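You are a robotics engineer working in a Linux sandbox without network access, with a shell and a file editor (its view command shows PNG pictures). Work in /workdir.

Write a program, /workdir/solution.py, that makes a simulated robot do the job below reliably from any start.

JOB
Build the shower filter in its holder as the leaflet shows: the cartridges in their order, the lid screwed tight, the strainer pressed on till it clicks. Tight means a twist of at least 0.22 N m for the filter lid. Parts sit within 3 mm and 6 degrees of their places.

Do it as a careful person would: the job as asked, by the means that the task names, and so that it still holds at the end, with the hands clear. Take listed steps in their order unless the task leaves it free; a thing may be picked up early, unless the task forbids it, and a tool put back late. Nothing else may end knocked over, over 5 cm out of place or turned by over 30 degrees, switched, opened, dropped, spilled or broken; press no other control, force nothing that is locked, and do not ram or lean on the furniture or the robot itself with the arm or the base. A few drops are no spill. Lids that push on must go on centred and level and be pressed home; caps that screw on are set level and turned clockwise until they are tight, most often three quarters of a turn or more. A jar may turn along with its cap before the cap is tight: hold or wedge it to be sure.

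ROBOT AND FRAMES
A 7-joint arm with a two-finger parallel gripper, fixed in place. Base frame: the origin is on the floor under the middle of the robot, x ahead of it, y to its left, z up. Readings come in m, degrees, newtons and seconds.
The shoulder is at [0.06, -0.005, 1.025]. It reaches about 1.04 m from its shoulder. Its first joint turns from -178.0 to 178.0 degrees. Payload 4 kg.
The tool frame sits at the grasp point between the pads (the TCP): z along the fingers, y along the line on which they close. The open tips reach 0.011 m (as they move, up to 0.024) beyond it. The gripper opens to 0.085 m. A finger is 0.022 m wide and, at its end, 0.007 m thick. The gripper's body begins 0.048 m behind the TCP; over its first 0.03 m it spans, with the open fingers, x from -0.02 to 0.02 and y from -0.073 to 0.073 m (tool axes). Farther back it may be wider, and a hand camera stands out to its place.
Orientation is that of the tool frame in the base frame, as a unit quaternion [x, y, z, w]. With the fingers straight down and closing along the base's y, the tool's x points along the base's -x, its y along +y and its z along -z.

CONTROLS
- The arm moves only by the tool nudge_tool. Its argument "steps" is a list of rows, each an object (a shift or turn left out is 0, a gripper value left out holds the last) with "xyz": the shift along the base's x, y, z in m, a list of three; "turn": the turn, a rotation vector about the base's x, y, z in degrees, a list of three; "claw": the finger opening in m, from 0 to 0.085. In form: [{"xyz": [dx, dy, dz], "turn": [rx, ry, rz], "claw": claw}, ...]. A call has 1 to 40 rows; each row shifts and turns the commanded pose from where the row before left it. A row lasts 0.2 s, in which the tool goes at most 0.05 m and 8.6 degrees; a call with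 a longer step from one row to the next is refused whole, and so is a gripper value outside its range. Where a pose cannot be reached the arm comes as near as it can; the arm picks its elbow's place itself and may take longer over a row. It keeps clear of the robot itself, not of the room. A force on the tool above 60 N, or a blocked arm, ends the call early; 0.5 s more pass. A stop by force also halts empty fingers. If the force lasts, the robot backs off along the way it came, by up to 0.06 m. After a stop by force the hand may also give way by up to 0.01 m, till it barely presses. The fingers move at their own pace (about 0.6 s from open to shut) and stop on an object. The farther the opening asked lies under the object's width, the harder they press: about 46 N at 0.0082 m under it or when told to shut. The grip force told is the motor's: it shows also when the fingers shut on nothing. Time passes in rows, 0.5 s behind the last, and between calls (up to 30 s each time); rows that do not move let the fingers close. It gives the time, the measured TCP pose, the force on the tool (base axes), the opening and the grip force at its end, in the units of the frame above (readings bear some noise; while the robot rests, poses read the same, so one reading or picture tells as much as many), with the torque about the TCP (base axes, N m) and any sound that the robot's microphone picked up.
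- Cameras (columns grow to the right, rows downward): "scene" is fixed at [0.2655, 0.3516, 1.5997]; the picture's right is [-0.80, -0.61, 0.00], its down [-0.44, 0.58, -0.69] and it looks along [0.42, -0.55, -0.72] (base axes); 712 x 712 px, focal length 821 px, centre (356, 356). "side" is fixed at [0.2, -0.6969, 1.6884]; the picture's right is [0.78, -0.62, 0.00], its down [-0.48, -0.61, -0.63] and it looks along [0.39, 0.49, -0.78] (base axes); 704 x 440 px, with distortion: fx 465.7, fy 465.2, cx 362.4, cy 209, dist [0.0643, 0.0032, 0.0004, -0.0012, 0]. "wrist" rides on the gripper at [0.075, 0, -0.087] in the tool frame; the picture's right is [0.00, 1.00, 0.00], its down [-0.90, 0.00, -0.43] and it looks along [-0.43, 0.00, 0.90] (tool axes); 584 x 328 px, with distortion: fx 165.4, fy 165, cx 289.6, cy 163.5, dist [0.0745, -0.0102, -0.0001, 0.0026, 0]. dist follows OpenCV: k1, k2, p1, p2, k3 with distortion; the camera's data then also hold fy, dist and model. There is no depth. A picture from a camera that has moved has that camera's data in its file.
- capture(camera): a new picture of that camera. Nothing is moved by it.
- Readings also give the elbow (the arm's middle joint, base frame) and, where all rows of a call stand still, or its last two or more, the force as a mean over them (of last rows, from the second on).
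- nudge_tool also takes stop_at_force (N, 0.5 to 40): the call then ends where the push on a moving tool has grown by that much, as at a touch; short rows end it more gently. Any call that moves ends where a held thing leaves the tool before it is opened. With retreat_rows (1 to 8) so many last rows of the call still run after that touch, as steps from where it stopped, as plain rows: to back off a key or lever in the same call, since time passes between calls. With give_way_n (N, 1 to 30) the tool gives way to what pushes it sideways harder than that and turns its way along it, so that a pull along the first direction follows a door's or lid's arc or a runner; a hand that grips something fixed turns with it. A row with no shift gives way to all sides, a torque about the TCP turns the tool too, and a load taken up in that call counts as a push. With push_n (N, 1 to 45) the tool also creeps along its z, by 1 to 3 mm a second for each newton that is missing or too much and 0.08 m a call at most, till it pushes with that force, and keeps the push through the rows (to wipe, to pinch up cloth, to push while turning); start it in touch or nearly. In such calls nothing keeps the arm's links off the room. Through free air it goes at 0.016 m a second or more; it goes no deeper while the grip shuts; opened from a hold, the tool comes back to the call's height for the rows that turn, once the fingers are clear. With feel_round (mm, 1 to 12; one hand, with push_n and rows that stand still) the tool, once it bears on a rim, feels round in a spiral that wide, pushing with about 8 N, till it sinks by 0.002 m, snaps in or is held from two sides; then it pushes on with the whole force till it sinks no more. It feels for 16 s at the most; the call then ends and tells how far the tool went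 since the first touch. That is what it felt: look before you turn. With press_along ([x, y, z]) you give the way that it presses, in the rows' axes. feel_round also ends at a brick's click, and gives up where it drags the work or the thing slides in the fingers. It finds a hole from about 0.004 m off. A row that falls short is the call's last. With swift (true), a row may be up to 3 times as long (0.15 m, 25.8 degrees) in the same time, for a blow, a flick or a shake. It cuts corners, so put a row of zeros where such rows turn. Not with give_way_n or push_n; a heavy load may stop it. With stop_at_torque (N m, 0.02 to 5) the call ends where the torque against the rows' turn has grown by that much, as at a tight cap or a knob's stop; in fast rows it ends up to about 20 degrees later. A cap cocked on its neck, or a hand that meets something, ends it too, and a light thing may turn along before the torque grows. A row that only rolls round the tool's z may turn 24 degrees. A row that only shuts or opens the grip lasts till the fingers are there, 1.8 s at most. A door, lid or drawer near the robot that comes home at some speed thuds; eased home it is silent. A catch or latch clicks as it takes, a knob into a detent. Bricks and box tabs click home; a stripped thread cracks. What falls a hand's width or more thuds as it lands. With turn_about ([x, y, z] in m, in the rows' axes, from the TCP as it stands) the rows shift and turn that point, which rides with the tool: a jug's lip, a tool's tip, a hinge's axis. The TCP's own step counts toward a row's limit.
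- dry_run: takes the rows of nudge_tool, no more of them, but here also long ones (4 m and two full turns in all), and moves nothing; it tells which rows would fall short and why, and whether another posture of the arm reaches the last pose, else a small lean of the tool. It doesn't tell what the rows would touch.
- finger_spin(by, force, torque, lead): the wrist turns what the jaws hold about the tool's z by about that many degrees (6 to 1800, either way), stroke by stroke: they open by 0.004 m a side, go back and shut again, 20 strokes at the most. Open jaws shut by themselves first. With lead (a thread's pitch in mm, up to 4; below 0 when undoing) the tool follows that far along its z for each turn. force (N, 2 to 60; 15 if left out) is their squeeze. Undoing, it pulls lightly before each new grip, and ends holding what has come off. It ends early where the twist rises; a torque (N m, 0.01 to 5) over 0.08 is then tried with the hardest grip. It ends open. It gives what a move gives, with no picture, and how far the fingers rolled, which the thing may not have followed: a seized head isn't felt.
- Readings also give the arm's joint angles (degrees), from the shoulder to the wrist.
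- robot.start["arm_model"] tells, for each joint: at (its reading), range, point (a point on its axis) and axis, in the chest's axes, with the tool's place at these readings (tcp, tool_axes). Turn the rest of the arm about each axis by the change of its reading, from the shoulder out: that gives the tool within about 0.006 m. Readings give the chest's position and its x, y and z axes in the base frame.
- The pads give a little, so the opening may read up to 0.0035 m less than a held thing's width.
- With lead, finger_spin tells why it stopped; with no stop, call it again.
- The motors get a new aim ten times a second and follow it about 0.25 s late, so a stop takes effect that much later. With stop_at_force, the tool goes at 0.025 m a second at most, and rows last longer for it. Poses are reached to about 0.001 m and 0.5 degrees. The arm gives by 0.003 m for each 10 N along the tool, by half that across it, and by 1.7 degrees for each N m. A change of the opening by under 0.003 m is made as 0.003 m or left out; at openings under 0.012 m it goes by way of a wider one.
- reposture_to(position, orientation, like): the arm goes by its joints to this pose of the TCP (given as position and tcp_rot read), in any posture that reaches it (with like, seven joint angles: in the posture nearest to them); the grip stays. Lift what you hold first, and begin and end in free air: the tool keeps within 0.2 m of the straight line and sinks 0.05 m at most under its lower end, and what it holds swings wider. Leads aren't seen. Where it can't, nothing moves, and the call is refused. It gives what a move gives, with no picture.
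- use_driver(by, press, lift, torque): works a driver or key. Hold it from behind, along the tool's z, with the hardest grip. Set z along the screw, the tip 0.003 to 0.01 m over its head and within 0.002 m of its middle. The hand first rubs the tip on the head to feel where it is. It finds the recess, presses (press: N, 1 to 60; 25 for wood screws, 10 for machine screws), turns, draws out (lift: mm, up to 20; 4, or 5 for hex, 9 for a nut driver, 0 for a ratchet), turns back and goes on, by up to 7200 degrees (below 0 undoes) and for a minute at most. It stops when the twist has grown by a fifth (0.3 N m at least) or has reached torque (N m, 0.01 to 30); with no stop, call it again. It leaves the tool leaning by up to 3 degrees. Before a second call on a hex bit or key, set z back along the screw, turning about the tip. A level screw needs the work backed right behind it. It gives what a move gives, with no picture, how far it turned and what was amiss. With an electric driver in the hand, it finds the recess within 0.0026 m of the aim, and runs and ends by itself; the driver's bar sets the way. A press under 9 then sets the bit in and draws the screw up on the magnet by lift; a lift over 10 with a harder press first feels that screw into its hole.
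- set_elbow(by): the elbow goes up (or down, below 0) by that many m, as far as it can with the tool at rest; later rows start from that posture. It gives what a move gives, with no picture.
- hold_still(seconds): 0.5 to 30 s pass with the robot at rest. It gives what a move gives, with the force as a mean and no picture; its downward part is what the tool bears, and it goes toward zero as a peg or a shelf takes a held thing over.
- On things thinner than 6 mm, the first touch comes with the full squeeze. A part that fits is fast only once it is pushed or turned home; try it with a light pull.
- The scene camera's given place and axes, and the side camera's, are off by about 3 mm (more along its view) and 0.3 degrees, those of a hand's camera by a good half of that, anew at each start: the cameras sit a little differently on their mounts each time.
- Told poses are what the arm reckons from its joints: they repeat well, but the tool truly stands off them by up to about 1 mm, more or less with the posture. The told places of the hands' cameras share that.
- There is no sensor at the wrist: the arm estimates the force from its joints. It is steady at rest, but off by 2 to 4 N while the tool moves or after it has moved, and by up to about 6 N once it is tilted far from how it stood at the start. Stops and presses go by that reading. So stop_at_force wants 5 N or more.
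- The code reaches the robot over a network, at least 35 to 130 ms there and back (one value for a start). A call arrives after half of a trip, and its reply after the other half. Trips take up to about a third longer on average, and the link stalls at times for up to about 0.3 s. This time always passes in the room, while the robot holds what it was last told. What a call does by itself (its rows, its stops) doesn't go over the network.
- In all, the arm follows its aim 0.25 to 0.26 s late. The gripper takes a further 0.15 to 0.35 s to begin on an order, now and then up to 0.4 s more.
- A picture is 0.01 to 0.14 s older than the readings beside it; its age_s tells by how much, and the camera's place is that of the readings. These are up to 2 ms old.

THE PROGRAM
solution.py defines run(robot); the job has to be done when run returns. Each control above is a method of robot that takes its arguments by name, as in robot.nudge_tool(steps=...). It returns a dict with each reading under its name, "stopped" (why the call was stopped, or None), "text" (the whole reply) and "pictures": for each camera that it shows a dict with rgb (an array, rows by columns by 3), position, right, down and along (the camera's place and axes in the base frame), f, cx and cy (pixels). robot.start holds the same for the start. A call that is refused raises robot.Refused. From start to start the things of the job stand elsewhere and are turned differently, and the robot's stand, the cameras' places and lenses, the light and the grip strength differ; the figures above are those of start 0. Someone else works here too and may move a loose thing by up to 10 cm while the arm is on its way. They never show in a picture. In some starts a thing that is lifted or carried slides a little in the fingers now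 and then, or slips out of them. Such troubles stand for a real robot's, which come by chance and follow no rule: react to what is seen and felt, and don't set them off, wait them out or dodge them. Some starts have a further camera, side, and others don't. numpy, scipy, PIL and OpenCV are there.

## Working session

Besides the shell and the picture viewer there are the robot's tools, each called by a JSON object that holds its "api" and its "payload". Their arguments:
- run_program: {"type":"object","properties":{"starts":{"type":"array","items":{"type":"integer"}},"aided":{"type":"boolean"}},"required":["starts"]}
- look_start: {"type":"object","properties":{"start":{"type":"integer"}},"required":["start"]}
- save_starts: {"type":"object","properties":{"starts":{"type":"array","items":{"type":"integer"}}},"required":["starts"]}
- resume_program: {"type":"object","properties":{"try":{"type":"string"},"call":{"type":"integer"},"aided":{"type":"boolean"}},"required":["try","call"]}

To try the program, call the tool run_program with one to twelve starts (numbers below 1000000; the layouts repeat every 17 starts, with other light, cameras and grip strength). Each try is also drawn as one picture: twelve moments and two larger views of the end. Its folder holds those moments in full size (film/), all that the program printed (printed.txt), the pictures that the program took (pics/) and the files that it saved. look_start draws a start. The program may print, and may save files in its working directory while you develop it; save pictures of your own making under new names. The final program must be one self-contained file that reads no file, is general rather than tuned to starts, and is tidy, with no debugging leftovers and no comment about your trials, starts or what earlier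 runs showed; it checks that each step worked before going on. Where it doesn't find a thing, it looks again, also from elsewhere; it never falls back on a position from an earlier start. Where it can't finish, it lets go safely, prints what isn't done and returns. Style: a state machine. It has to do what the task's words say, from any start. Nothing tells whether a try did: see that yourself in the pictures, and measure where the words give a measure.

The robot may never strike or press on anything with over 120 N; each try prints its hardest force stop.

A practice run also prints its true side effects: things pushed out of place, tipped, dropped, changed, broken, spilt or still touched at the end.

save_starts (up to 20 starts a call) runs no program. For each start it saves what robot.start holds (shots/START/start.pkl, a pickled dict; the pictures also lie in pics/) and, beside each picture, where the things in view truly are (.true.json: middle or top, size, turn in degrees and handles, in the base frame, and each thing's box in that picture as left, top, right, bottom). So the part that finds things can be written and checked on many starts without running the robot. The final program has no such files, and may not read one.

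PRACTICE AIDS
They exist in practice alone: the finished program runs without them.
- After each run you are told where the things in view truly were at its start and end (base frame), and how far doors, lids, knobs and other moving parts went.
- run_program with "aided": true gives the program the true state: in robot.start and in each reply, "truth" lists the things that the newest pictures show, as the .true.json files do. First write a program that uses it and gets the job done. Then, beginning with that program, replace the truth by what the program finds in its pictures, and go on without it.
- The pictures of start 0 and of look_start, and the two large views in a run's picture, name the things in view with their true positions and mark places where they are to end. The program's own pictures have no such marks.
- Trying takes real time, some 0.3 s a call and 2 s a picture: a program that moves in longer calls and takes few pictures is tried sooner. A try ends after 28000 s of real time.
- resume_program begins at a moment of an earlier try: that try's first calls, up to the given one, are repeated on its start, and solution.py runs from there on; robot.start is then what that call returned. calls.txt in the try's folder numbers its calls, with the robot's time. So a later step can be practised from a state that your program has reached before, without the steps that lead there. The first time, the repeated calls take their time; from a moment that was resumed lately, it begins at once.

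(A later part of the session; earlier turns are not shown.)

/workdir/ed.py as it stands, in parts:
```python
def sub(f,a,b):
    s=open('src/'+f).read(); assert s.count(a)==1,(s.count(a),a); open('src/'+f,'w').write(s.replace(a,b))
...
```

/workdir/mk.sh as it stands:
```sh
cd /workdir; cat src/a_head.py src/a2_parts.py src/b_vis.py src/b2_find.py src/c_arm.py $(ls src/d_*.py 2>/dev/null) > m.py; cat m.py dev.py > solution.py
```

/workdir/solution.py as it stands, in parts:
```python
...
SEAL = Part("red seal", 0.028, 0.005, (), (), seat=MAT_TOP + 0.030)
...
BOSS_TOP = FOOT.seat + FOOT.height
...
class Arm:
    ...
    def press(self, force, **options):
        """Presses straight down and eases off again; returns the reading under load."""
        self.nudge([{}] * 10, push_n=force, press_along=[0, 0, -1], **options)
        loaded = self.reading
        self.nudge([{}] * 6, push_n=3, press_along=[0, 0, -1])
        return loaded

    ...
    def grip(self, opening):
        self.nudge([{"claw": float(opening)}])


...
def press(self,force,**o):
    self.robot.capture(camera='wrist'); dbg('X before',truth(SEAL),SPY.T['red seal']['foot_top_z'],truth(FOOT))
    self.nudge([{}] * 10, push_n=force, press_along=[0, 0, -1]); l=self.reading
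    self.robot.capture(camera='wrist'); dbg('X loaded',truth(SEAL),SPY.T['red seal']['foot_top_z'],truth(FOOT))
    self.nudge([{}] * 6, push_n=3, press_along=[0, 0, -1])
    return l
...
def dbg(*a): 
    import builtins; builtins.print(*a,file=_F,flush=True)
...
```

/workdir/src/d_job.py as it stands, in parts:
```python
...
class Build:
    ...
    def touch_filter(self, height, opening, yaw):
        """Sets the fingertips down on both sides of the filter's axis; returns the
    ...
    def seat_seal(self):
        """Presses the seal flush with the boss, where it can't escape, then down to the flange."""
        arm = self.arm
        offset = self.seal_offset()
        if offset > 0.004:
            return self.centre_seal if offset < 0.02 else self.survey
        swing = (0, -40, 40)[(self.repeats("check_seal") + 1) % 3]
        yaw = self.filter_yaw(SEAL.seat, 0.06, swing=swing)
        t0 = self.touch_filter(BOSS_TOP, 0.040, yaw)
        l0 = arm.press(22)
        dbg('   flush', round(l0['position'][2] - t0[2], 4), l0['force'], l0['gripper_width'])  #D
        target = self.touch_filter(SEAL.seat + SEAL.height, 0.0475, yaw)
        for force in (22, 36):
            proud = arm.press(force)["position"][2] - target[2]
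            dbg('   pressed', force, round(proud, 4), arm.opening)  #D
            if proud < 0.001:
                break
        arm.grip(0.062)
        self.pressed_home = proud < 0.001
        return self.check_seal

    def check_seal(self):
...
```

```bash
cd /workdir && cat src/b_vis.py src/b2_find.py dev.py s.sh o.sh ed.py xr.py
```

```text
class View:
    """A picture with its colours taken relative to the mat's, which cancels
    the light and the camera's colour cast."""

    def __init__(self, picture, correction=0.0):
        self.picture = picture
        self.origin = np.asarray(picture["position"], float) + correction
        self.axes = np.array([picture[key] for key in ("right", "down", "along")])
        rgb = cv2.GaussianBlur(np.float32(picture["rgb"]), (0, 0), 0.6) + 6
        red, green, blue = cv2.split(rgb)
        mat = (green * green > 1.25 * red * blue) & (green > red) & (green > 36)
        self.rgb = rgb / np.median(rgb[mat] if mat.any() else rgb.reshape(-1, 3), 0)

    def sample(self, points):
        """Colours at a grid of base-frame points; NaN outside the picture."""
        picture = self.picture
        local = (points - self.origin) @ self.axes.T
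        depth = np.maximum(local[..., 2], 1e-3)
        x, y = local[..., 0] / depth, local[..., 1] / depth
        k1, k2, p1, p2, k3 = picture.get("dist", np.zeros(5))
        r2 = np.minimum(x * x + y * y, 5)
        gain = 1 + r2 * (k1 + r2 * (k2 + r2 * k3))
        x, y = (x * gain + 2 * p1 * x * y + p2 * (r2 + 2 * x * x),
                y * gain + 2 * p2 * x * y + p1 * (r2 + 2 * y * y))
        columns = picture["cx"] + picture["f"] * x
        rows = picture["cy"] + picture.get("fy", picture["f"]) * y
        return cv2.remap(self.rgb, np.float32(columns), np.float32(rows),
                         cv2.INTER_LINEAR, borderValue=(np.nan,) * 3)

    def pixel_size(self, z):
        return (self.origin[2] - z) / self.picture["f"]


def has_colour(rgb, colour):
    tones = np.log(rgb) @ TONES
    return ((tones > colour[0]) & (tones < colour[1])).all(-1)


def level_grid(centre, half, step):
    half = np.broadcast_to(half, 2)
    ticks = [c + np.arange(-h, h + step, step) for c, h in zip(centre, half)]
    return np.dstack(np.meshgrid(*ticks, indexing="ij"))


@dataclass
class Mat:
    """The work mat; its yaw points away from the robot."""
    centre: np.ndarray
    yaw: float

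    def place(self, right, ahead):
        return self.centre + heading(self.yaw - 90) * right + heading(self.yaw) * ahead

    def local(self, points):
        """How far right and ahead of the middle these points lie."""
        return (points[..., :2] - self.centre) @ heading([self.yaw - 90, self.yaw]).T


def find_mat(views):
    """The largest green patch at mat height, once it has the mat's size."""
    grid = level_grid([0.6, 0.0], [0.5, 1.0], 0.003)
    green = np.zeros(grid.shape[:2], np.uint8)
    for view in views:
        seen = np.uint8(has_colour(view.sample(at(grid, MAT_TOP)), GREEN))
        green |= cv2.morphologyEx(seen, cv2.MORPH_OPEN, np.ones((5, 5)))
        joined = cv2.morphologyEx(green, cv2.MORPH_CLOSE, np.ones((13, 13)))
        count, labels, stats, _ = cv2.connectedComponentsWithStats(joined)
        if count < 2:
            continue
        patch = grid[labels == 1 + np.argmax(stats[1:, cv2.CC_STAT_AREA])]
        centre, size, angle = cv2.minAreaRect(np.int32(np.round(patch * 1000)))
        if np.abs(np.sort(size)[::-1] / 1000 - MAT_SIZE).max() < 0.025:
            across = angle + (90 if size[0] > size[1] else 0)
            return Mat(np.array(centre) / 1000, (across + 90) % 180 - 90)
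    return None


def roundness(view, grid, step, radius, z):
    """For each grid point, how fully a level circle round it shows as an edge."""
    tones = view.sample(at(grid, z)) @ CONTRAST
    pixel = view.pixel_size(z)
    along_x, along_y = (np.nan_to_num(cv2.Sobel(tones, -1, *order, scale=pixel / step / 8))
                        for order in ((0, 1), (1, 0)))
    xx, yy, xy = (along_x ** 2).sum(2), (along_y ** 2).sum(2), (along_x * along_y).sum(2)
    window = 2 * round(1.3 * pixel / step) + 1
    strongest = cv2.dilate(xx + yy, np.ones((window, window))) + 0.018 ** 2
    ticks = np.arange(-int(radius / step) - 3, int(radius / step) + 4) * step
    offsets = ticks[:, None] + 1j * ticks
    ring = np.exp(-((np.abs(offsets) - radius) / step) ** 2)
    kernel = ring / ring.sum() * np.exp(2j * np.angle(offsets))
    return (cv2.filter2D((xx - yy) / strongest, -1, kernel.real)
            + cv2.filter2D(2 * xy / strongest, -1, kernel.imag))


def colour_share(view, grid, step, radius, z, colour):
    """For each grid point, the share of a level ring round it in that colour."""
    ticks = np.arange(-int(radius / step) - 2, int(radius / step) + 3) * step
    ring = np.float32(np.abs(np.hypot(ticks[:, None], ticks) - radius) < 0.7 * step)
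    painted = np.float32(has_colour(view.sample(at(grid, z)), colour))
    return cv2.filter2D(painted, -1, ring / ring.sum())


def spot(view, part, base, near, reach, allowed=None, by_colour=True):
    """Where within reach it looks most as if the part stood at height base:
    a likeness from 0 to 1, and the place."""
    step = 0.6 * view.pixel_size(base + part.height)
    grid = level_grid(near, reach + part.radius + 0.012, step)
    likeness = np.mean([roundness(view, grid, step, radius, base + height)
                        for radius, height in part.edges], 0)
    for radius, height, colour in part.bands if by_colour else ():
        share = colour_share(view, grid, step, radius, base + height, colour)
        likeness *= np.clip(share / 0.7, 0, 1)
    likeness *= np.abs(grid - near).max(2) <= reach
    if allowed:
        likeness *= allowed(grid)
    return likeness.max(), grid.reshape(-1, 2)[likeness.argmax()]


def spot_seal(view, near, reach, allowed):
    """Like spot, for the seal, which is told by its red alone as it may lie askew."""
    step = 0.0015
    grid = level_grid(near, reach + 0.03, step)
    red = np.float32(has_colour(view.sample(at(grid, PEDESTAL_TOP)), RED))
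    ticks = np.arange(-28, 29) * step
    radii = np.hypot(ticks[:, None], ticks)
    kernel = np.interp(radii, [0.013, 0.018, 0.025, 0.031, 0.036, 0.042], [-2, 0.7, 1, 0.7, -1, 0])
    ring_area = 2 * np.pi * SEAL_MIDLINE * 0.008
    likeness = cv2.filter2D(red, -1, kernel * step ** 2 / ring_area) * allowed(grid)
    return likeness.max(), grid.reshape(-1, 2)[likeness.argmax()]


def fit_circle(view, centre, radius, z, ridge=False):
    """Centre and radius of the level circle nearest to the given one, which
    shows as an edge or, with ridge, as a thin bright line."""
    rays = heading(np.arange(0, 360, 4.0))
    design = np.c_[rays, np.ones(len(rays))]
    pixel = view.pixel_size(z)
    for reach in (2.0, 1.5, 1.2):
        radii = radius + pixel * np.linspace(-reach, reach, 31)
        inner, middle, outer = (
            view.sample(at(centre + rays[:, None] * (radii + side)[:, None], z))
            for side in np.array([-1, 0, 1]) * pixel * (1.4 if ridge else 0.6))
        strength = ((2 * middle - inner - outer)[..., 0] if ridge
                    else np.linalg.norm((outer - inner) @ CONTRAST, axis=2))
        best = np.nan_to_num(strength).argmax(1)
        weights = usable = ((best > 0) & (best < len(radii) - 1)) + 1e-3
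        for _ in range(8):
            fit = np.linalg.lstsq(design * weights[:, None], radii[best] * weights, rcond=None)[0]
            weights = usable / (1 + ((design @ fit - radii[best]) / (0.5 * pixel)) ** 2)
        centre, radius = centre + fit[:2], fit[2]
    return centre, radius


def measure(view, part, place, base):
    """The exact middle of a spotted part's underside; its size tells the height."""
    radius, height = part.edges[0]
    centre, seen = fit_circle(view, place, radius, base + height, ridge=part is LID)
    return at(centre, base + (view.origin[2] - base - height) * (1 - radius / seen))


def measure_seal(view, place, z):
    """Middle of the red ring near a place, even if part of it is hidden; or None."""
    grid = level_grid(place, 0.042, 0.0005)
    red = grid[has_colour(view.sample(at(grid, z)), RED)]
    for band in (0.014, 0.010, 0.007, 0.005, 0.005):
        distance = np.linalg.norm(red - place, axis=1)
        wall = np.abs(distance - SEAL_MIDLINE) < band
        if wall.sum() < 400:
            return None
        rays = (red - place)[wall] / distance[wall, None]
        place = place + np.linalg.lstsq(rays, distance[wall] - SEAL_MIDLINE, rcond=None)[0]
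    return place


def camera_error(view, tcp, rotation, opening):
    """Shift of the wrist camera on its mount (tool axes) that lays the pads'
    known outlines on the dark fingertips in its picture."""
    along = np.linspace(-0.009, 0.009, 10)[:, None]
    inside, tip = opening / 2 + 0.0007, tip_reach(opening)
    lines = [([0, inside, tip] + along * [1, 0, 0], [0, -0.7, 0.7]),
             ([-0.011, inside, tip - 0.012] + along * [0, 0, 1], [-0.3, -1, 0]),
             ([0.0098, inside + 0.003, tip - 0.001] + along * [0, 0.2, 0], [0.7, 0, 0.7])]
    outline = np.array([[(points + np.array(outward) * side) * [1, finger, 1]
                         for points, outward in lines for finger in (-1, 1)]
                        for side in (-0.0006, 0.0006)]).reshape(-1, 3)
    shift = np.zeros(3)
    for step in (0.0008, 0.0001):
        trials = shift + step * np.mgrid[-9:10, -9:10, -9:10].reshape(3, -1).T
        points = tcp + (outline - trials[:, None]) @ rotation.as_matrix().T
        dark, light = np.split(np.minimum(view.sample(points)[..., 1], 0.8), 2, axis=1)
        shift = trials[np.nanargmax((light - dark).mean(1))]
    return shift




# ---- development wrapper
import pickle as _pk, sys as _sys, traceback as _tb
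np.set_printoptions(precision=4,suppress=True)
_F=open('out.txt','w')
_SKIP=('t','position','tcp_rot','force','ft_torque','gripper_width','gripper_force','stopped','text','pictures','truth','joint angles','elbow','chest position','chest axes','arm_model','mean force')
def dbg(*a): 
    import builtins; builtins.print(*a,file=_F,flush=True)
def truth(part):
    for n,t in SPY.T.items():
        if n.replace('filter ','')==part.name: return 'TRUE %s z%.3f tilt %s yaw %s%s'%(t['centre'][:2],t['foot_top_z'][0],t['tilt'],t['yaw'],'' if n in SPY.seen else ' (old)')
    return ''
class _Spy:
    def __init__(s,r):
        s._r=r; s.start=r.start; s.Refused=r.Refused; s.T={}; s.log=[]; s.last=r.start; s.n=0; s._truth(r.start)
    def _truth(s,o):
        tr=o.get('truth') or []
        if isinstance(tr,dict): tr=tr.get('things',tr)
        s.seen=[t['name'] for t in tr]
        for t in tr: s.T[t['name']]=t
    def __getattr__(s,n):
        def f(**k):
            s.n+=1
            try: o=getattr(s._r,n)(**k)
            except s.Refused as e: dbg(' ',s.n,n,'REFUSED',e); raise
            s._truth(o)
            fr=_sys._getframe(1); who=[]
            while fr and fr.f_code.co_name not in ('run',): who.append(fr.f_code.co_name); fr=fr.f_back
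            who='/'.join(reversed([w for w in who if w!='nudge']))
            if n=='capture':
                p=dict(o['pictures'][k['camera']]); p.update(tcp=s.last['position'],q=s.last['tcp_rot'],w=s.last['gripper_width'],truth=dict(s.T),seen=s.seen,cam=k['camera'])
                dbg(' ',s.n,who,'PIC',len(s.log),k['camera']); s.log.append((who,p))
            elif 'position' in o and n!='dry_run':
                s.last=o
                dbg(' ',s.n,who,'t',o['t'],o['position'],'F',o['force'],'M',o['ft_torque'],'w',o['gripper_width'],o['gripper_force'],'J',[int(x) for x in o['joint angles']],(o['stopped'] or '')[:90],*[f'{q}={o[q]}' for q in o if q not in _SKIP and not q.startswith(('joints allow','stopped'))])
                if n=='finger_spin' or 'feel_round' in k: dbg('    TEXT',o['text'].replace('\n',' | '))
            else: dbg(' ',s.n,who,n,{q:o[q] for q in o if q not in ('truth','pictures')})
            return o
        return f
_run=run
def run(robot):
    global SPY
    SPY=_Spy(robot)
    try: _run(SPY)
    except Exception: dbg(_tb.format_exc()); raise
    finally: _pk.dump(SPY.log,open('log.pkl','wb'))
# s.sh prefix : one-line-ish summaries
for d in runs/$1_*; do echo "== $d: $(cat $d/printed.txt | cut -c1-70)"; grep -E "left the tool" $d/out.txt | grep -v press | sed -e 's/F \[.*M \[[^]]*\]//' -e 's/J \[[^]]*\]//' -e 's/: the held.*measured one//' | cut -c1-140; grep STATE $d/out.txt | sed -e "s/STATE ('\([a-z_]*\)', \([0-9]\))/\1\2/" | sort | uniq -c | awk '$1>1{printf "%s x%s, ",$2,$1}'; grep '   stroke' $d/out.txt | tail -4 | awk '{printf "%s:%s ",$2,$3}'; grep -E '   pressed' $d/out.txt | awk '{printf "P%s ",$2}'; echo; done
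# o.sh rundir : short log
grep -vE '^  [0-9]+ |^   note' $1/out.txt | tr '\n' '~' | sed -e "s/~   / | /g" -e "s/STATE ('\([a-z_]*\)', \([0-9]\))/\1\2/g" | tr '~' '\n' | cut -c1-${2:-220}; cat $1/printed.txt
def sub(f,a,b):
    s=open('src/'+f).read(); assert s.count(a)==1,(s.count(a),a); open('src/'+f,'w').write(s.replace(a,b))
def method(f,name,new):
    import re
    s=open('src/'+f).read(); m=re.search(r'^( *)def %s\('%name,s,re.M); ind=len(m.group(1))
    e=re.compile(r'\n+(?= {0,%d}\S)|\n*\Z'%ind).search(s,s.index('\n',m.end()))
    open('src/'+f,'w').write(s[:m.start()]+new.strip('\n')+s[e.start():])
def run(robot):
    robot.start=dict(robot.start); robot.start['pictures']={c:robot.capture(camera=c)['pictures'][c] for c in ('scene','wrist')}
    B=Build(robot); np_=B.next_part
    def next_part(): return None
    B.next_part=next_part
    B.run()
```

```bash
cd /workdir && cat > e1.py <<'EOF'
from ed import *
sub('d_job.py','''        t0 = self.touch_filter(BOSS_TOP, 0.040, yaw)
        l0 = arm.press(22)
        dbg('   flush', round(l0['position'][2] - t0[2], 4), l0['force'], l0['gripper_width'])  #D
        target = self.touch_filter(SEAL.seat + SEAL.height, 0.0475, yaw)
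        for force in (22, 36):
            proud = arm.press(force)["position"][2] - target[2]
            dbg('   pressed', force, round(proud, 4), arm.opening)  #D
            if proud < 0.001:
                break
        arm.grip(0.062)
        self.pressed_home = proud < 0.001
''','''        self.touch_filter(BOSS_TOP, 0.040, yaw)
        arm.press(22)
        target = self.touch_filter(SEAL.seat + SEAL.height, 0.0465, yaw)
        for force in (22, 36):
            loaded = arm.press(force)
            proud = loaded["position"][2] - target[2]
            dbg('   pressed', force, round(proud, 4), loaded["gripper_width"], loaded["gripper_force"])  #D
            if proud < 0.001:
                break
        arm.grip(0.062)
        slid_off = loaded["gripper_width"] > 0.048
        self.pressed_home = proud < 0.001 and not slid_off
''')
EOF
python3 e1.py && sh mk.sh && python3 -c "import ast;ast.parse(open('solution.py').read())"
```

```text
(no output)
```

{"api": "run_program", "payload": {"starts": [0,1,2,4,6,7,10,14], "aided": true}}

```text
start 0: the program ran to its end; ended at 588 s after 399 calls; force stops 0; side effects: none; picture: runs/031_start0/film.png
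truly, at the start (base frame, m): red seal middle [0.725, -0.13, 0.819], turned -97.0 degrees; white filter cartridge middle [0.581, -0.333, 0.818], turned 26.0 degrees; black filter cartridge middle [0.673, 0.123, 0.818], turned -164.0 degrees; orange filter cartridge middle [0.642, -0.636, 0.818], turned 112.0 degrees; clear sleeve middle [0.748, 0.105, 0.844], turned -113.0 degrees; filter lid middle [0.593, -0.223, 0.825], turned 74.0 degrees; blue strainer middle [0.669, -0.346, 0.816], turned 79.0 degrees; filter foot middle [0.668, -0.275, 0.868], turned -96.0 degrees; filter work board middle [0.653, -0.273, 0.812], turned -96.0 degrees
truly, at the end (base frame, m): red seal middle [0.669, -0.275, 0.841], turned -166.0 degrees; white filter cartridge middle [0.668, -0.274, 0.859], turned -47.0 degrees; black filter cartridge middle [0.668, -0.275, 0.879], turned 158.0 degrees; orange filter cartridge middle [0.668, -0.275, 0.899], turned 90.0 degrees; clear sleeve middle [0.668, -0.274, 0.88], turned -158.0 degrees; filter lid middle [0.668, -0.275, 0.929], turned -44.0 degrees; blue strainer middle [0.668, -0.275, 0.941], turned -30.0 degrees; filter foot middle [0.668, -0.275, 0.868], turned -99.0 degrees; filter work board middle [0.653, -0.273, 0.812], turned -96.0 degrees; filter leaflet middle [0.87, -0.298, 0.933], turned -96.0 degrees
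truly, parts that move: dabber dish slides from 0 (shut) to 4 (open) mm: -0 at the start, -0 to -0 on the way, -0 at the end; nail care drawer slides from 0 (shut) to 425 (open) mm: 0 at the start, 0 to 0 on the way, 0 at the end; roller set lid turns from 0 (shut) to 92 (open) degrees: -0 at the start, -0 to -0 on the way, -0 at the end; sanitizer start button slides from 0 (shut) to 2 (open) mm: -0 at the start, -0 to -0 on the way, -0 at the end; makeup drawer slides from 0 (shut) to 425 (open) mm: 0 at the start, 0 to 0 on the way, 0 at the end; wax warmer lid turns from 0 (shut) to 100 (open) degrees: -0 at the start, -0 to -0 on the way, -0 at the end
The shower filter is built.

start 1: the program ran to its end; ended at 853 s after 541 calls; force stops 0; side effects: none; picture: runs/031_start1/film.png
truly, at the start (base frame, m): red seal middle [0.686, 0.02, 0.819], turned -96.0 degrees; white filter cartridge middle [0.569, -0.192, 0.818], turned -14.0 degrees; black filter cartridge middle [0.579, 0.064, 0.818], turned -27.0 degrees; orange filter cartridge middle [0.517, -0.101, 0.818], turned 168.0 degrees; clear sleeve middle [0.699, 0.162, 0.844], turned 22.0 degrees; filter lid middle [0.613, -0.416, 0.825], turned 163.0 degrees; blue strainer middle [0.547, -0.272, 0.816], turned 94.0 degrees; filter foot middle [0.631, -0.126, 0.868], turned -96.0 degrees; filter work board middle [0.616, -0.124, 0.812], turned -96.0 degrees; dabber dish middle [0.764, -0.425, 0.89], slid to -0.0 (shut 0.0, open 0.004); polish remover dabber middle [0.764, -0.425, 0.841], turned -96.0 degrees
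truly, at the end (base frame, m): red seal middle [0.632, -0.125, 0.841], turned -98.0 degrees; white filter cartridge middle [0.631, -0.125, 0.859], turned -22.0 degrees; black filter cartridge middle [0.632, -0.126, 0.879], turned 44.0 degrees; orange filter cartridge middle [0.632, -0.126, 0.899], turned -178.0 degrees; clear sleeve middle [0.631, -0.125, 0.88], turned 79.0 degrees; filter lid middle [0.631, -0.126, 0.929], turned 147.0 degrees; blue strainer middle [0.631, -0.126, 0.941], turned 109.0 degrees; filter foot middle [0.631, -0.126, 0.868], turned -94.0 degrees; filter work board middle [0.616, -0.124, 0.812], turned -96.0 degrees; filter leaflet middle [0.834, -0.146, 0.933], turned -96.0 degrees
truly, parts that move: dabber dish slides from 0 (shut) to 4 (open) mm: -0 at the start, -0 to -0 on the way, -0 at the end; nail care drawer slides from 0 (shut) to 425 (open) mm: 0 at the start, 0 to 0 on the way, 0 at the end; roller set lid turns from 0 (shut) to 92 (open) degrees: -0 at the start, -0 to -0 on the way, -0 at the end; makeup drawer slides from 0 (shut) to 425 (open) mm: 0 at the start, 0 to 0 on the way, 0 at the end; sanitizer start button slides from 0 (shut) to 2 (open) mm: -0 at the start, -0 to -0 on the way, -0 at the end; wax warmer lid turns from 0 (shut) to 100 (open) degrees: -0 at the start, -0 to -0 on the way, -0 at the end
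The shower filter is built.

start 2: the program ran to its end; ended at 594 s after 416 calls; force stops 0; side effects: none; picture: runs/031_start2/film.png
truly, at the start (base frame, m): red seal middle [0.628, 0.018, 0.819], turned -95.0 degrees; white filter cartridge middle [0.448, -0.251, 0.818], turned 9.0 degrees; black filter cartridge middle [0.555, -0.032, 0.818], turned 116.0 degrees; orange filter cartridge middle [0.534, -0.434, 0.818], turned 97.0 degrees; clear sleeve middle [0.672, 0.17, 0.844], turned 146.0 degrees; filter lid middle [0.547, -0.349, 0.825], turned 159.0 degrees; blue strainer middle [0.555, -0.516, 0.816], turned 53.0 degrees; filter foot middle [0.575, -0.127, 0.868], turned -95.0 degrees; filter work board middle [0.56, -0.126, 0.812], turned -95.0 degrees; spare toothbrush head middle [0.749, 0.128, 0.838], turned -95.0 degrees; spare toothbrush head middle [0.752, 0.158, 0.838], turned -95.0 degrees
truly, at the end (base frame, m): red seal middle [0.575, -0.127, 0.841], turned -1.0 degrees; white filter cartridge middle [0.575, -0.127, 0.859], turned 17.0 degrees; black filter cartridge middle [0.575, -0.127, 0.879], turned -167.0 degrees; orange filter cartridge middle [0.575, -0.127, 0.899], turned 97.0 degrees; clear sleeve middle [0.575, -0.127, 0.88], turned -168.0 degrees; filter lid middle [0.575, -0.127, 0.929], turned 153.0 degrees; blue strainer middle [0.575, -0.127, 0.941], turned 93.0 degrees; filter foot middle [0.575, -0.127, 0.868], turned -98.0 degrees; filter work board middle [0.56, -0.126, 0.812], turned -95.0 degrees; filter leaflet middle [0.778, -0.146, 0.933], turned -95.0 degrees
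truly, parts that move: dabber dish slides from 0 (shut) to 4 (open) mm: -0 at the start, -0 to -0 on the way, -0 at the end; nail care drawer slides from 0 (shut) to 425 (open) mm: 0 at the start, 0 to 0 on the way, 0 at the end; wax warmer dial turns from 0 (shut) to 140 (open) degrees: 0 at the start, 0 to 0 on the way, 0 at the end; roller set lid turns from 0 (shut) to 92 (open) degrees: -0 at the start, -0 to -0 on the way, -0 at the end; makeup drawer slides from 0 (shut) to 425 (open) mm: 0 at the start, 0 to 0 on the way, 0 at the end; sanitizer start button slides from 0 (shut) to 2 (open) mm: -0 at the start, -0 to -0 on the way, -0 at the end
The shower filter is built.

start 4: the program ran to its end; ended at 593 s after 379 calls; force stops 0; side effects: none; picture: runs/031_start4/film.png
truly, at the start (base frame, m): red seal middle [0.574, -0.068, 0.819], turned -94.0 degrees; white filter cartridge middle [0.562, -0.557, 0.818], turned 15.0 degrees; black filter cartridge middle [0.481, 0.14, 0.818], turned 133.0 degrees; orange filter cartridge middle [0.475, -0.416, 0.818], turned -11.0 degrees; clear sleeve middle [0.452, -0.102, 0.844], turned -134.0 degrees; filter lid middle [0.398, -0.518, 0.825], turned 96.0 degrees; blue strainer middle [0.494, -0.541, 0.816], turned -111.0 degrees; filter foot middle [0.525, -0.215, 0.868], turned -94.0 degrees; filter work board middle [0.51, -0.214, 0.812], turned -94.0 degrees
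truly, at the end (base frame, m): red seal middle [0.525, -0.215, 0.841], turned -25.0 degrees; white filter cartridge middle [0.525, -0.215, 0.859], turned 33.0 degrees; black filter cartridge middle [0.524, -0.215, 0.879], turned -169.0 degrees; orange filter cartridge middle [0.525, -0.216, 0.899], turned -14.0 degrees; clear sleeve middle [0.524, -0.215, 0.88], turned -169.0 degrees; filter lid middle [0.525, -0.215, 0.929], turned 72.0 degrees; blue strainer middle [0.525, -0.215, 0.941], turned -89.0 degrees; filter foot middle [0.525, -0.215, 0.868], turned -96.0 degrees; filter work board middle [0.51, -0.214, 0.812], turned -94.0 degrees; filter leaflet middle [0.728, -0.228, 0.933], turned -94.0 degrees; dabber dish middle [0.667, -0.51, 0.89], slid to -0.0 (shut 0.0, open 0.004)
truly, parts that move: dabber dish slides from 0 (shut) to 4 (open) mm: -0 at the start, -0 to -0 on the way, -0 at the end; nail care drawer slides from 0 (shut) to 425 (open) mm: 0 at the start, 0 to 0 on the way, 0 at the end; wax warmer dial turns from 0 (shut) to 140 (open) degrees: 0 at the start, 0 to 0 on the way, 0 at the end; roller set lid turns from 0 (shut) to 92 (open) degrees: -0 at the start, -0 to -0 on the way, -0 at the end; makeup drawer slides from 0 (shut) to 425 (open) mm: 0 at the start, 0 to 0 on the way, 0 at the end; sanitizer start button slides from 0 (shut) to 2 (open) mm: -0 at the start, -0 to -0 on the way, -0 at the end
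The shower filter is built.

start 6: the program ran to its end; ended at 377 s after 272 calls; force stops 0; side effects: none; picture: runs/031_start6/film.png
truly, at the start (base frame, m): red seal middle [0.611, 0.037, 0.819], turned -93.0 degrees; white filter cartridge middle [0.466, -0.49, 0.818], turned 110.0 degrees; black filter cartridge middle [0.612, 0.302, 0.818], turned -9.0 degrees; orange filter cartridge middle [0.49, -0.287, 0.818], turned 153.0 degrees; clear sleeve middle [0.661, 0.187, 0.844], turned 119.0 degrees; filter lid middle [0.5, -0.219, 0.825], turned -88.0 degrees; blue strainer middle [0.638, -0.422, 0.816], turned 28.0 degrees
truly, at the end (base frame, m): red seal middle [0.563, -0.111, 0.841], turned -22.0 degrees; white filter cartridge middle [0.466, -0.49, 0.818], turned 110.0 degrees; black filter cartridge middle [0.612, 0.302, 0.818], turned -9.0 degrees; orange filter cartridge middle [0.49, -0.287, 0.818], turned 153.0 degrees; clear sleeve middle [0.661, 0.187, 0.844], turned 119.0 degrees; filter lid middle [0.5, -0.219, 0.825], turned -88.0 degrees; blue strainer middle [0.639, -0.422, 0.816], turned 28.0 degrees; filter foot middle [0.562, -0.11, 0.868], turned -93.0 degrees; filter work board middle [0.547, -0.109, 0.812], turned -93.0 degrees; filter leaflet middle [0.766, -0.122, 0.933], turned -93.0 degrees; dabber dish middle [0.707, -0.404, 0.89], slid to -0.0 (shut 0.0, open 0.004)
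truly, parts that move: dabber dish slides from 0 (shut) to 4 (open) mm: -0 at the start, -0 to -0 on the way, -0 at the end; nail care drawer slides from 0 (shut) to 425 (open) mm: 0 at the start, 0 to 0 on the way, 0 at the end; roller set switch turns from -11 (shut) to 11 (open) degrees: -11 at the start, -11 to -11 on the way, -11 at the end; wax warmer dial turns from 0 (shut) to 140 (open) degrees: 0 at the start, 0 to 0 on the way, 0 at the end; roller set lid turns from 0 (shut) to 92 (open) degrees: -0 at the start, -0 to -0 on the way, -0 at the end; makeup drawer slides from 0 (shut) to 425 (open) mm: 0 at the start, 0 to 0 on the way, 0 at the end
Stopped: the step 'seat_seal' keeps failing. Not done: red seal, white cartridge, black cartridge, orange cartridge, clear sleeve, lid, blue strainer.

start 7: the program ran to its end; ended at 543 s after 383 calls; force stops 0; side effects: none; picture: runs/031_start7/film.png
truly, at the start (base frame, m): red seal middle [0.679, 0.096, 0.819], turned -89.0 degrees; white filter cartridge middle [0.579, -0.304, 0.818], turned 47.0 degrees; black filter cartridge middle [0.558, 0.291, 0.818], turned -29.0 degrees; orange filter cartridge middle [0.551, -0.216, 0.818], turned 163.0 degrees; clear sleeve middle [0.557, 0.024, 0.844], turned -164.0 degrees; filter lid middle [0.608, -0.388, 0.825], turned -16.0 degrees; blue strainer middle [0.735, -0.351, 0.816], turned 69.0 degrees; filter foot middle [0.643, -0.055, 0.868], turned -89.0 degrees; filter work board middle [0.628, -0.056, 0.812], turned -89.0 degrees
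truly, at the end (base frame, m): red seal middle [0.643, -0.055, 0.841], turned -4.0 degrees; white filter cartridge middle [0.643, -0.055, 0.859], turned 164.0 degrees; black filter cartridge middle [0.643, -0.056, 0.879], turned 28.0 degrees; orange filter cartridge middle [0.643, -0.056, 0.899], turned -169.0 degrees; clear sleeve middle [0.642, -0.055, 0.88], turned -78.0 degrees; filter lid middle [0.643, -0.055, 0.929], turned -9.0 degrees; blue strainer middle [0.643, -0.055, 0.941], turned 120.0 degrees; filter foot middle [0.643, -0.055, 0.868], turned -92.0 degrees; filter work board middle [0.628, -0.056, 0.812], turned -89.0 degrees; filter leaflet middle [0.846, -0.05, 0.933], turned -89.0 degrees; dabber dish middle [0.811, -0.336, 0.89], slid to -0.0 (shut 0.0, open 0.004)
truly, parts that move: dabber dish slides from 0 (shut) to 4 (open) mm: -0 at the start, -0 to -0 on the way, -0 at the end; nail care drawer slides from 0 (shut) to 425 (open) mm: 0 at the start, 0 to 0 on the way, 0 at the end; wax warmer dial turns from 0 (shut) to 140 (open) degrees: 0 at the start, 0 to 0 on the way, 0 at the end; roller set lid turns from 0 (shut) to 92 (open) degrees: -0 at the start, -0 to -0 on the way, -0 at the end; makeup drawer slides from 0 (shut) to 425 (open) mm: 0 at the start, 0 to 0 on the way, 0 at the end; sanitizer start button slides from 0 (shut) to 2 (open) mm: -0 at the start, -0 to -0 on the way, -0 at the end
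The shower filter is built.

start 10: the program ran to its end; ended at 607 s after 411 calls; force stops 0; side effects: none; picture: runs/031_start10/film.png
truly, at the start (base frame, m): red seal middle [0.615, 0.008, 0.819], turned -85.0 degrees; white filter cartridge middle [0.589, -0.476, 0.818], turned -89.0 degrees; black filter cartridge middle [0.648, 0.256, 0.818], turned 88.0 degrees; orange filter cartridge middle [0.572, -0.279, 0.818], turned 175.0 degrees; clear sleeve middle [0.485, -0.11, 0.844], turned -109.0 degrees; filter lid middle [0.681, -0.487, 0.825], turned -86.0 degrees; blue strainer middle [0.571, -0.399, 0.816], turned 165.0 degrees; filter foot middle [0.589, -0.145, 0.868], turned -85.0 degrees; filter work board middle [0.574, -0.146, 0.812], turned -85.0 degrees; filter leaflet middle [0.792, -0.127, 0.933], turned -85.0 degrees
truly, at the end (base frame, m): red seal middle [0.59, -0.145, 0.841], turned 26.0 degrees; white filter cartridge middle [0.588, -0.145, 0.859], turned -31.0 degrees; black filter cartridge middle [0.589, -0.146, 0.879], turned 154.0 degrees; orange filter cartridge middle [0.589, -0.146, 0.899], turned -118.0 degrees; clear sleeve middle [0.588, -0.145, 0.88], turned -73.0 degrees; filter lid middle [0.589, -0.145, 0.929], turned -39.0 degrees; blue strainer middle [0.589, -0.145, 0.941], turned -128.0 degrees; filter foot middle [0.589, -0.145, 0.868], turned -88.0 degrees; filter work board middle [0.574, -0.146, 0.812], turned -85.0 degrees; filter leaflet middle [0.792, -0.127, 0.933], turned -85.0 degrees
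truly, parts that move: dabber dish slides from 0 (shut) to 4 (open) mm: -0 at the start, -0 to -0 on the way, -0 at the end; nail care drawer slides from 0 (shut) to 425 (open) mm: 0 at the start, 0 to 0 on the way, 0 at the end; wax warmer dial turns from 0 (shut) to 140 (open) degrees: 0 at the start, 0 to 0 on the way, 0 at the end; roller set lid turns from 0 (shut) to 92 (open) degrees: -0 at the start, -0 to -0 on the way, -0 at the end; makeup drawer slides from 0 (shut) to 425 (open) mm: 0 at the start, 0 to 0 on the way, 0 at the end; sanitizer start button slides from 0 (shut) to 2 (open) mm: -0 at the start, -0 to -0 on the way, -0 at the end
The shower filter is built.

start 14: the program ran to its end; ended at 623 s after 395 calls; force stops 0; side effects: none; picture: runs/031_start14/film.png
truly, at the start (base frame, m): red seal middle [0.593, -0.002, 0.819], turned -93.0 degrees; white filter cartridge middle [0.452, -0.019, 0.818], turned 48.0 degrees; black filter cartridge middle [0.609, -0.081, 0.818], turned 140.0 degrees; orange filter cartridge middle [0.579, -0.437, 0.818], turned -79.0 degrees; clear sleeve middle [0.575, 0.236, 0.844], turned 96.0 degrees; filter lid middle [0.496, -0.251, 0.825], turned -20.0 degrees; blue strainer middle [0.568, -0.285, 0.816], turned -131.0 degrees; filter foot middle [0.545, -0.15, 0.868], turned -93.0 degrees; filter work board middle [0.53, -0.149, 0.812], turned -93.0 degrees
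truly, at the end (base frame, m): red seal middle [0.546, -0.15, 0.841], turned 14.0 degrees; white filter cartridge middle [0.546, -0.151, 0.859], turned -9.0 degrees; black filter cartridge middle [0.546, -0.15, 0.879], turned -117.0 degrees; orange filter cartridge middle [0.546, -0.151, 0.899], turned -55.0 degrees; clear sleeve middle [0.547, -0.15, 0.88], turned 125.0 degrees; filter lid middle [0.546, -0.15, 0.929], turned -59.0 degrees; blue strainer middle [0.546, -0.15, 0.941], turned -131.0 degrees; filter foot middle [0.546, -0.15, 0.868], turned -93.0 degrees; filter work board middle [0.53, -0.149, 0.812], turned -93.0 degrees; filter leaflet middle [0.749, -0.16, 0.933], turned -93.0 degrees; dabber dish middle [0.692, -0.443, 0.89], slid to -0.0 (shut 0.0, open 0.004)
truly, parts that move: dabber dish slides from 0 (shut) to 4 (open) mm: -0 at the start, -0 to -0 on the way, -0 at the end; nail care drawer slides from 0 (shut) to 425 (open) mm: 0 at the start, 0 to 0 on the way, 0 at the end; roller set lid turns from 0 (shut) to 92 (open) degrees: -0 at the start, -0 to -0 on the way, -0 at the end; makeup drawer slides from 0 (shut) to 425 (open) mm: 0 at the start, 0 to 0 on the way, 0 at the end; sanitizer start button slides from 0 (shut) to 2 (open) mm: -0 at the start, -0 to -0 on the way, -0 at the end; wax warmer lid turns from 0 (shut) to 100 (open) degrees: -0 at the start, -0 to -0 on the way, -0 at the end
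The shower filter is built.
```

```bash
cd /workdir && sh s.sh 031; sh o.sh runs/031_start6 250; grep -h "   pressed [23][26] [-0]" runs/031_*/out.txt
```

```text
== runs/031_start0: The shower filter is built.
  74 pick_seal/move t 93.5 [0.7166, -0.1488, 0.8654]  w 0.0 36.8  stopped in row 5
pick_seal7 x2, seek7 x2, 1451:0.23 1463:0.34 1475:0.37 1487:0.53 P22 P20 
== runs/031_start1: The shower filter is built.
  255 carry/travel/rise/move t 344.8 [0.6936, 0.1622, 1.0108]  w 0.044 0.0  stopped in row 4
  273 carry/travel/rise/move t 367.2 [0.6902, 0.162, 1.0115]  w 0.0447 0.1  stopped in row 4
carry1 x5, carry3 x3, check_seal7 x2, fit1 x5, let_go1 x2, let_go3 x2, pick1 x3, pick3 x3, pick4 x2, put_back1 x2, put_back3 x2, seat_seal7 x2, seek1 x3, seek3 x3, seek4 x3, 1464:0.32 1475:0.32 1487:0.3 1499:0.46 P22 P22 P20 P32 
== runs/031_start10: The shower filter is built.
check_seal7 x2, pick6 x2, seat_seal7 x2, seek6 x3, 1451:0.22 1463:0.26 1476:0.22 1487:0.44 P22 P22 P20 
== runs/031_start14: The shower filter is built.
check_seat3 x2, seek3 x2, 1440:0.15 1452:0.17 1463:0.23 1475:0.43 P22 P20 P32 P45 
== runs/031_start2: The shower filter is built.
check_seal7 x3, seat_seal7 x3, 1439:0.14 1451:0.26 1463:0.25 1475:0.41 P22 P22 P22 P20 P32 
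== runs/031_start4: The shower filter is built.
1452:0.18 1464:0.16 1476:0.35 1487:0.46 P22 P20 P32 
== runs/031_start6: Stopped: the step 'seat_seal' keeps failing. Not done: red seal, white
  128 seat_seal/touch_filter/move t 171.6 [0.559, -0.1112, 0.893]  w 0.0403 0.0  stopped in row 1
  173 seat_seal/touch_filter/move t 236.3 [0.5596, -0.111, 0.8966]  w 0.0403 0.1  stopped in row 1
  197 seat_seal/touch_filter/move t 269.4 [0.558, -0.1097, 0.8958]  w 0.0366 0.0  stopped in row 1
  221 seat_seal/touch_filter/move t 303.4 [0.5617, -0.1134, 0.8963]  w 0.0403 0.2  stopped in row 1
check_seal7 x7, seat_seal7 x8, P22 P22 P22 P22 P22 P22 P22 P36 
== runs/031_start7: The shower filter is built.
1452:0.26 1463:0.33 1475:0.34 1487:0.55 P22 P20 
find_workplace7
calibrate7 | mount [[-0.5, 1.4, 1.5], [0.4, 1.9, 0.6], [0.7, 1.5, 1.0]] Mat(centre=array([ 0.5488, -0.1105]), yaw=-3.2776718139648438) 0.5090058 [ 0.5622 -0.1104]
survey7
sight_foot7 | plan 30 16.7 | foot 0.7465016 [ 0.5633 -0.1096  0.8088]
seek7
loosen_seal7 | plan 40 15.0 | seal [0.612  0.0377] [0.6108 0.0371] TRUE [0.611, 0.037] z0.817 tilt 0 yaw -93.0 | touch [-0.     -0.     -0.0004] | seal [0.6079 0.0329] [0.612  0.0377] TRUE [0.606, 0.032] z0.804 tilt 18 yaw -90.0
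pick_seal7 | plan (1, -40.39567739873985, 0) 15.1 | seal [0.6073 0.0317] [0.612  0.0377] TRUE [0.606, 0.032] z0.804 tilt 18 yaw -90.0 | touch 7.766433799782924e-05
fit_seal7 | plan 30 15.2 | held [ 0.5629 -0.1084] [ 0.5634 -0.1094  0.9426] TRUE [0.562, -0.109] z0.939 tilt 4 yaw -20.0 | touch -0.00037444790239449244
seat_seal7 | laid [ 0.5639 -0.1105] [ 0.5633 -0.1096] TRUE [0.563, -0.111] z0.838 tilt 9 yaw -21.0 | plan 30 16.7 | pressed 22 -0.0011 0.0485 4.7
check_seal7
seat_seal7 | laid [ 0.5638 -0.1101] [ 0.5633 -0.1096] TRUE [0.562, -0.11] z0.838 tilt 0 yaw -22.0 | plan 20 13.0 | pressed 22 -0.0009 0.0481 5.1
check_seal7
seat_seal7 | laid [ 0.5638 -0.11  ] [ 0.5633 -0.1096] TRUE [0.563, -0.11] z0.838 tilt 0 yaw -22.0 | plan 70 16.3 | pressed 22 -0.0009 0.0485 4.4
check_seal7
seat_seal7 | laid [ 0.5642 -0.1103] [ 0.5633 -0.1096] TRUE [0.563, -0.11] z0.838 tilt 0 yaw -22.0 | plan 30 16.7 | pressed 22 -0.0011 0.0481 5.0
check_seal7
seat_seal7 | laid [ 0.5638 -0.1101] [ 0.5633 -0.1096] TRUE [0.563, -0.11] z0.838 tilt 0 yaw -22.0 | plan 20 13.0 | pressed 22 -0.001 0.0481 5.7
check_seal7
seat_seal7 | laid [ 0.5641 -0.1095] [ 0.5633 -0.1096] TRUE [0.563, -0.11] z0.838 tilt 0 yaw -22.0 | plan 70 16.3 | pressed 22 -0.001 0.0481 5.5
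check_seal7
seat_seal7 | laid [ 0.5642 -0.1096] [ 0.5633 -0.1096] TRUE [0.563, -0.11] z0.838 tilt 0 yaw -22.0 | plan 30 16.7 | pressed 22 0.0122 0.0488 6.4 | pressed 36 0.0119 0.0492 6.7
check_seal7
seat_seal7 | laid [ 0.5594 -0.112 ] [ 0.5633 -0.1096] TRUE [0.558, -0.112] z0.842 tilt 11 yaw -23.0
centre_seal7 | plan 30 14.6 | drawn [-0.4774 -0.0517 -0.0462] [-0.5, 0.8, 0.9]
Stopped: the step 'seat_seal' keeps failing. Not done: red seal, white cartridge, black cartridge, orange cartridge, clear sleeve, lid, blue strainer.
   pressed 22 -0.001 0.048 5.0
   pressed 22 -0.0025 0.0505 9.8
   pressed 22 -0.0019 0.0473 4.5
   pressed 22 -0.0012 0.0489 9.0
   pressed 22 -0.001 0.048 4.1
   pressed 22 -0.0007 0.0472 3.6
   pressed 22 -0.0008 0.0481 5.1
   pressed 22 -0.0008 0.0483 5.6
   pressed 22 -0.0008 0.0471 3.6
   pressed 22 -0.0007 0.0476 3.7
   pressed 22 -0.0011 0.0485 4.7
   pressed 22 -0.0009 0.0481 5.1
   pressed 22 -0.0009 0.0485 4.4
   pressed 22 -0.0011 0.0481 5.0
   pressed 22 -0.001 0.0481 5.7
   pressed 22 -0.001 0.0481 5.5
   pressed 22 0.0122 0.0488 6.4
   pressed 36 0.0119 0.0492 6.7
   pressed 22 -0.0008 0.0476 4.3
```

```bash
cd /workdir && sh o.sh runs/031_start1 250
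```

```text
find_workplace7
calibrate7 | mount [[0.5, 1.3, -1.0], [0.5, 1.1, -0.7], [1.0, 0.9, 0.2]] Mat(centre=array([ 0.6165, -0.1218]), yaw=-5.842491149902344) 0.3967111 [ 0.6304 -0.1255]
survey7
sight_foot7 | plan 30 16.6 | foot 0.6284834 [ 0.63   -0.1257  0.8064]
seek7
loosen_seal7 | plan -60 14.1 | seal [0.6853 0.0183] [0.6869 0.0204] TRUE [0.686, 0.02] z0.817 tilt 0 yaw -96.0 | touch [0.     0.     0.0004] | seal [0.6826 0.0261] [0.6853 0.0183] TRUE [0.682, 0.029] z0.805 tilt 17 yaw -98.0
pick_seal7 | plan (-1, 34.286542288549356, 15) 10.3 | seal [0.6819 0.0274] [0.6853 0.0183] TRUE [0.682, 0.029] z0.805 tilt 17 yaw -98.0 | touch -0.0013223356620022386
fit_seal7 | plan 30 15.1 | held [ 0.6299 -0.1265] [ 0.6308 -0.1254  0.9436] TRUE [0.63, -0.126] z0.942 tilt 2 yaw -99.0 | touch -0.0016744479023944603
seat_seal7 | laid [ 0.6298 -0.1252] [ 0.63   -0.1257] TRUE [0.631, -0.125] z0.843 tilt 3 yaw -99.0 | plan 30 16.6 | pressed 22 -0.0025 0.0505 9.8
check_seal7
seat_seal7 | laid [ 0.6307 -0.1255] [ 0.63   -0.1257] TRUE [0.632, -0.126] z0.838 tilt 0 yaw -98.0 | plan 20 13.4 | pressed 22 -0.0019 0.0473 4.5
check_seal7 | laid [ 0.6308 -0.1257] [ 0.63   -0.1257] TRUE [0.632, -0.126] z0.838 tilt 0 yaw -99.0
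next_part7
seek6
pick6 | plan (40, 35.0) 16.5 | close 0.7 [ 0.5688 -0.1918  0.8059] TRUE [0.57, -0.192] z0.808 tilt 0 yaw -14.0 | held 0.63 [ 0.6 -0.2 -2.1] TRUE [0.57, -0.192] z0.808 tilt 0 yaw -14.0
carry6 | plan 30 16.6 | held 0.43 [ 0.4 -0.4 -2. ] TRUE [0.631, -0.125] z0.940 tilt 1 yaw -24.0
fit6 | down [-0.   0.8  0.9]
check_seat6 | seat 0.51 [-0.1  1.2  0.7] post [0.4 0.2] TRUE [0.631, -0.125] z0.849 tilt 0 yaw -24.0
next_part6
seek5
pick5 | plan (-40, 35.0) 16.7 | close 0.68 [0.579  0.0625 0.8084] TRUE [0.579, 0.064] z0.808 tilt 0 yaw -27.0 | held 0.56 [-0.1 -0.3  0.5] TRUE [0.578, 0.064] z0.808 tilt 0 yaw -27.0
carry5 | plan 30 16.6 | held 0.48 [ 0.4 -0.6  0.9] TRUE [0.631, -0.124] z0.941 tilt 0 yaw 43.0
fit5 | down [ 1.  -0.2 -1.3]
check_seat5 | seat 0.67 [-0.5  0.2 -0.3] post [1.  0.5] TRUE [0.631, -0.125] z0.869 tilt 0 yaw 42.0
next_part5
seek4
pick4 | plan (40, 35.0) 16.5
seek4
seek4
pick4 | plan (20, 35.0) 16.7 | close 0.81 [ 0.5249 -0.1749  0.8063] TRUE [0.526, -0.174] z0.808 tilt 0 yaw 170.0 | held 0.64 [ 0.1 -0.1 -1.7] TRUE [0.526, -0.174] z0.808 tilt 0 yaw 170.0
carry4 | plan 30 16.6 | held 0.59 [ 0.  -0.1 -2.6] TRUE [0.631, -0.125] z0.940 tilt 0 yaw -180.0
fit4 | down [ 0.3  0.5 -0.5]
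check_seat4 | seat 0.47 [-0.7 -2.3  3. ] post [-0.9 -0.8] TRUE [0.631, -0.126] z0.889 tilt 0 yaw 180.0
next_part4
seek3
pick3 | plan (-20, 35.0) 16.9 | close 0.72 [0.6991 0.1604 0.8077] TRUE [0.699, 0.162] z0.808 tilt 0 yaw 22.0 | held 0.7 [ 0.  -0.1 -0.2] TRUE [0.699, 0.162] z0.808 tilt 0 yaw 22.0
carry3 | plan 30 16.6
put_back3
let_go3
seek3
pick3 | plan (-20, 35.0) 16.9 | close 0.71 [0.6958 0.1614 0.8074] TRUE [0.695, 0.163] z0.808 tilt 0 yaw 36.0 | held 0.66 [ 0.1 -0.9 -0.4] TRUE [0.695, 0.163] z0.808 tilt 0 yaw 35.0
carry3 | plan 30 16.6
put_back3
let_go3
seek3
pick3 | plan (-20, 35.0) 16.9 | close 0.71 [0.6977 0.1611 0.8073] TRUE [0.697, 0.163] z0.808 tilt 0 yaw 29.0 | held 0.67 [ 0.3  0.2 -0.6] TRUE [0.698, 0.163] z0.808 tilt 0 yaw 29.0
carry3 | plan 30 16.6 | held 0.46 [ 0.4  0.3 -1. ] TRUE [0.631, -0.125] z0.941 tilt 0 yaw 79.0
fit3 | down [ 0.2 -0.3 -0.9]
check_seat3 | seat 0.36 [ 0.2 -0.1 -1.2] post [-1.  -0.7] TRUE [0.631, -0.126] z0.843 tilt 0 yaw 79.0
next_part3
seek2
pick2 | plan (0, 35.0) 16.9 | close 0.52 [ 0.6122 -0.4164  0.805 ] TRUE [0.613, -0.416] z0.808 tilt 0 yaw 163.0 | held 0.45 [ 0.1  0.3 -2. ] TRUE [0.613, -0.416] z0.808 tilt 0 yaw 163.0
carry2 | plan 30 16.6 | held 0.46 [-0.3  0.  -2.3] TRUE [0.629, -0.125] z0.939 tilt 0 yaw -170.0
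fit2 | down [ 0.4 -0.3  0.5]
check_seat2 | seat 0.53 [ 0.6  0.1 -2.1] post [ 0.1 -0.3] TRUE [0.631, -0.125] z0.918 tilt 0 yaw -171.0
reach_lid2
screw_lid2 | stroke 240 0.05 | stroke 480 0.01 | stroke 720 0.11 | stroke 960 -0.09 | stroke 1200 0.13 | stroke 1440 0.1 | stroke 1452 0.18 | stroke 1464 0.32 | stroke 1475 0.32 | stroke 1487 0.3 | stroke 1499 0.46
check_lid2 | screwed 0.51 [ 1.  -0.2 -2.6] TRUE [0.631, -0.126] z0.912 tilt 0 yaw 142.0
next_part2
seek1
pick1 | plan (10, 35.0) 16.8 | close 0.77 [ 0.546  -0.2724  0.8061] TRUE [0.547, -0.272] z0.808 tilt 0 yaw 94.0 | held 0.63 [ 0.7 -0.4 -6.7] TRUE [0.547, -0.273] z0.808 tilt 0 yaw 93.0
carry1 | plan 30 16.6 | held 0.69 [ 0.5 -1.2 -1.2] TRUE [0.632, -0.126] z0.964 tilt 0 yaw 113.0
fit1 | down [0.6 0.4 5.6] |  TEXT t: 654.1 | position: [0.6258, -0.1309, 0.9629] | tcp_rot: [0.921, 0.244, 0.294, -0.073] | force: [2.0, 2.2, 9.4] | mean force: [1.0, 1.2, 8.71] | ft_torque: [0.37, 0.39, 0.32] | gripper_width: 0.0272 | gripper_force:
carry1 | plan 30 16.6 | held 0.5 [-0.7  0.2 -6.1] TRUE [0.631, -0.125] z0.958 tilt 0 yaw 110.0
fit1 | down [0.5 0.5 6.4] |  TEXT t: 679.6 | position: [0.6277, -0.1296, 0.963] | tcp_rot: [0.923, 0.24, 0.292, -0.073] | force: [-1.8, -0.3, 9.6] | mean force: [0.93, 0.34, 8.91] | ft_torque: [0.17, 0.21, 0.27] | gripper_width: 0.0272 | gripper_forc
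put_back1
let_go1
seek1
pick1 | plan (10, 35.0) 16.8 | close 0.77 [ 0.5457 -0.272   0.8058] TRUE [0.546, -0.271] z0.808 tilt 0 yaw 89.0 | held 0.6 [ 0.3  1.  -6. ] TRUE [0.546, -0.271] z0.808 tilt 0 yaw 89.0
carry1 | plan 30 16.6 | held 0.67 [-0.5  0.8 -1. ] TRUE [0.631, -0.125] z0.963 tilt 0 yaw 109.0
fit1 | down [0.1 0.1 4.8] |  TEXT t: 740.3 | position: [0.6261, -0.1308, 0.9625] | tcp_rot: [0.922, 0.239, 0.295, -0.079] | force: [-0.2, 3.2, 6.7] | mean force: [0.24, -0.91, 8.46] | ft_torque: [0.2, 0.1, 0.27] | gripper_width: 0.0272 | gripper_forc
carry1 | plan 30 16.6 | held 0.52 [ 0.5 -0.1 -6. ] TRUE [0.632, -0.126] z0.959 tilt 1 yaw 108.0
fit1 | down [0.5 0.2 5. ] |  TEXT t: 767.5 | position: [0.6267, -0.1305, 0.9628] | tcp_rot: [0.923, 0.239, 0.293, -0.078] | force: [1.1, 2.6, 8.2] | mean force: [0.14, -0.16, 8.66] | ft_torque: [0.07, 0.45, 0.17] | gripper_width: 0.0272 | gripper_for
put_back1
let_go1
seek1
pick1 | plan (10, 35.0) 16.8 | close 0.76 [ 0.5454 -0.2725  0.8082] TRUE [0.546, -0.272] z0.808 tilt 0 yaw 88.0 | held 0.62 [-0.1  0.8 -1.5] TRUE [0.546, -0.271] z0.808 tilt 0 yaw 88.0
carry1 | plan 30 16.6 | held 0.68 [-0.8  0.9 -0.7] TRUE [0.631, -0.124] z0.963 tilt 0 yaw 108.0
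fit1 | down [ 0.5  0.2 10.4] |  TEXT t: 827.4 | position: [0.6267, -0.1275, 0.9626] | tcp_rot: [0.923, 0.239, 0.291, -0.074] | force: [-0.4, -0.9, 9.2] | mean force: [0.73, -1.3, 8.16] | ft_torque: [0.01, 0.2, 0.16] | gripper_width: 0.0272 | gripper_
check_seat1 | seat 0.81 [-0.2  0.4 -0.8] post [ 3.2 -0.9] TRUE [0.631, -0.125] z0.933 tilt 0 yaw 110.0
press_strainer1 | pressed 20 [0.6272, -0.1288, 0.9745] [-2.0, -0.7, 20.1]  | pressed 32 [0.6273, -0.1287, 0.9733] [-4.5, -1.2, 32.0]  snap
next_part1
finish0
The shower filter is built.
```

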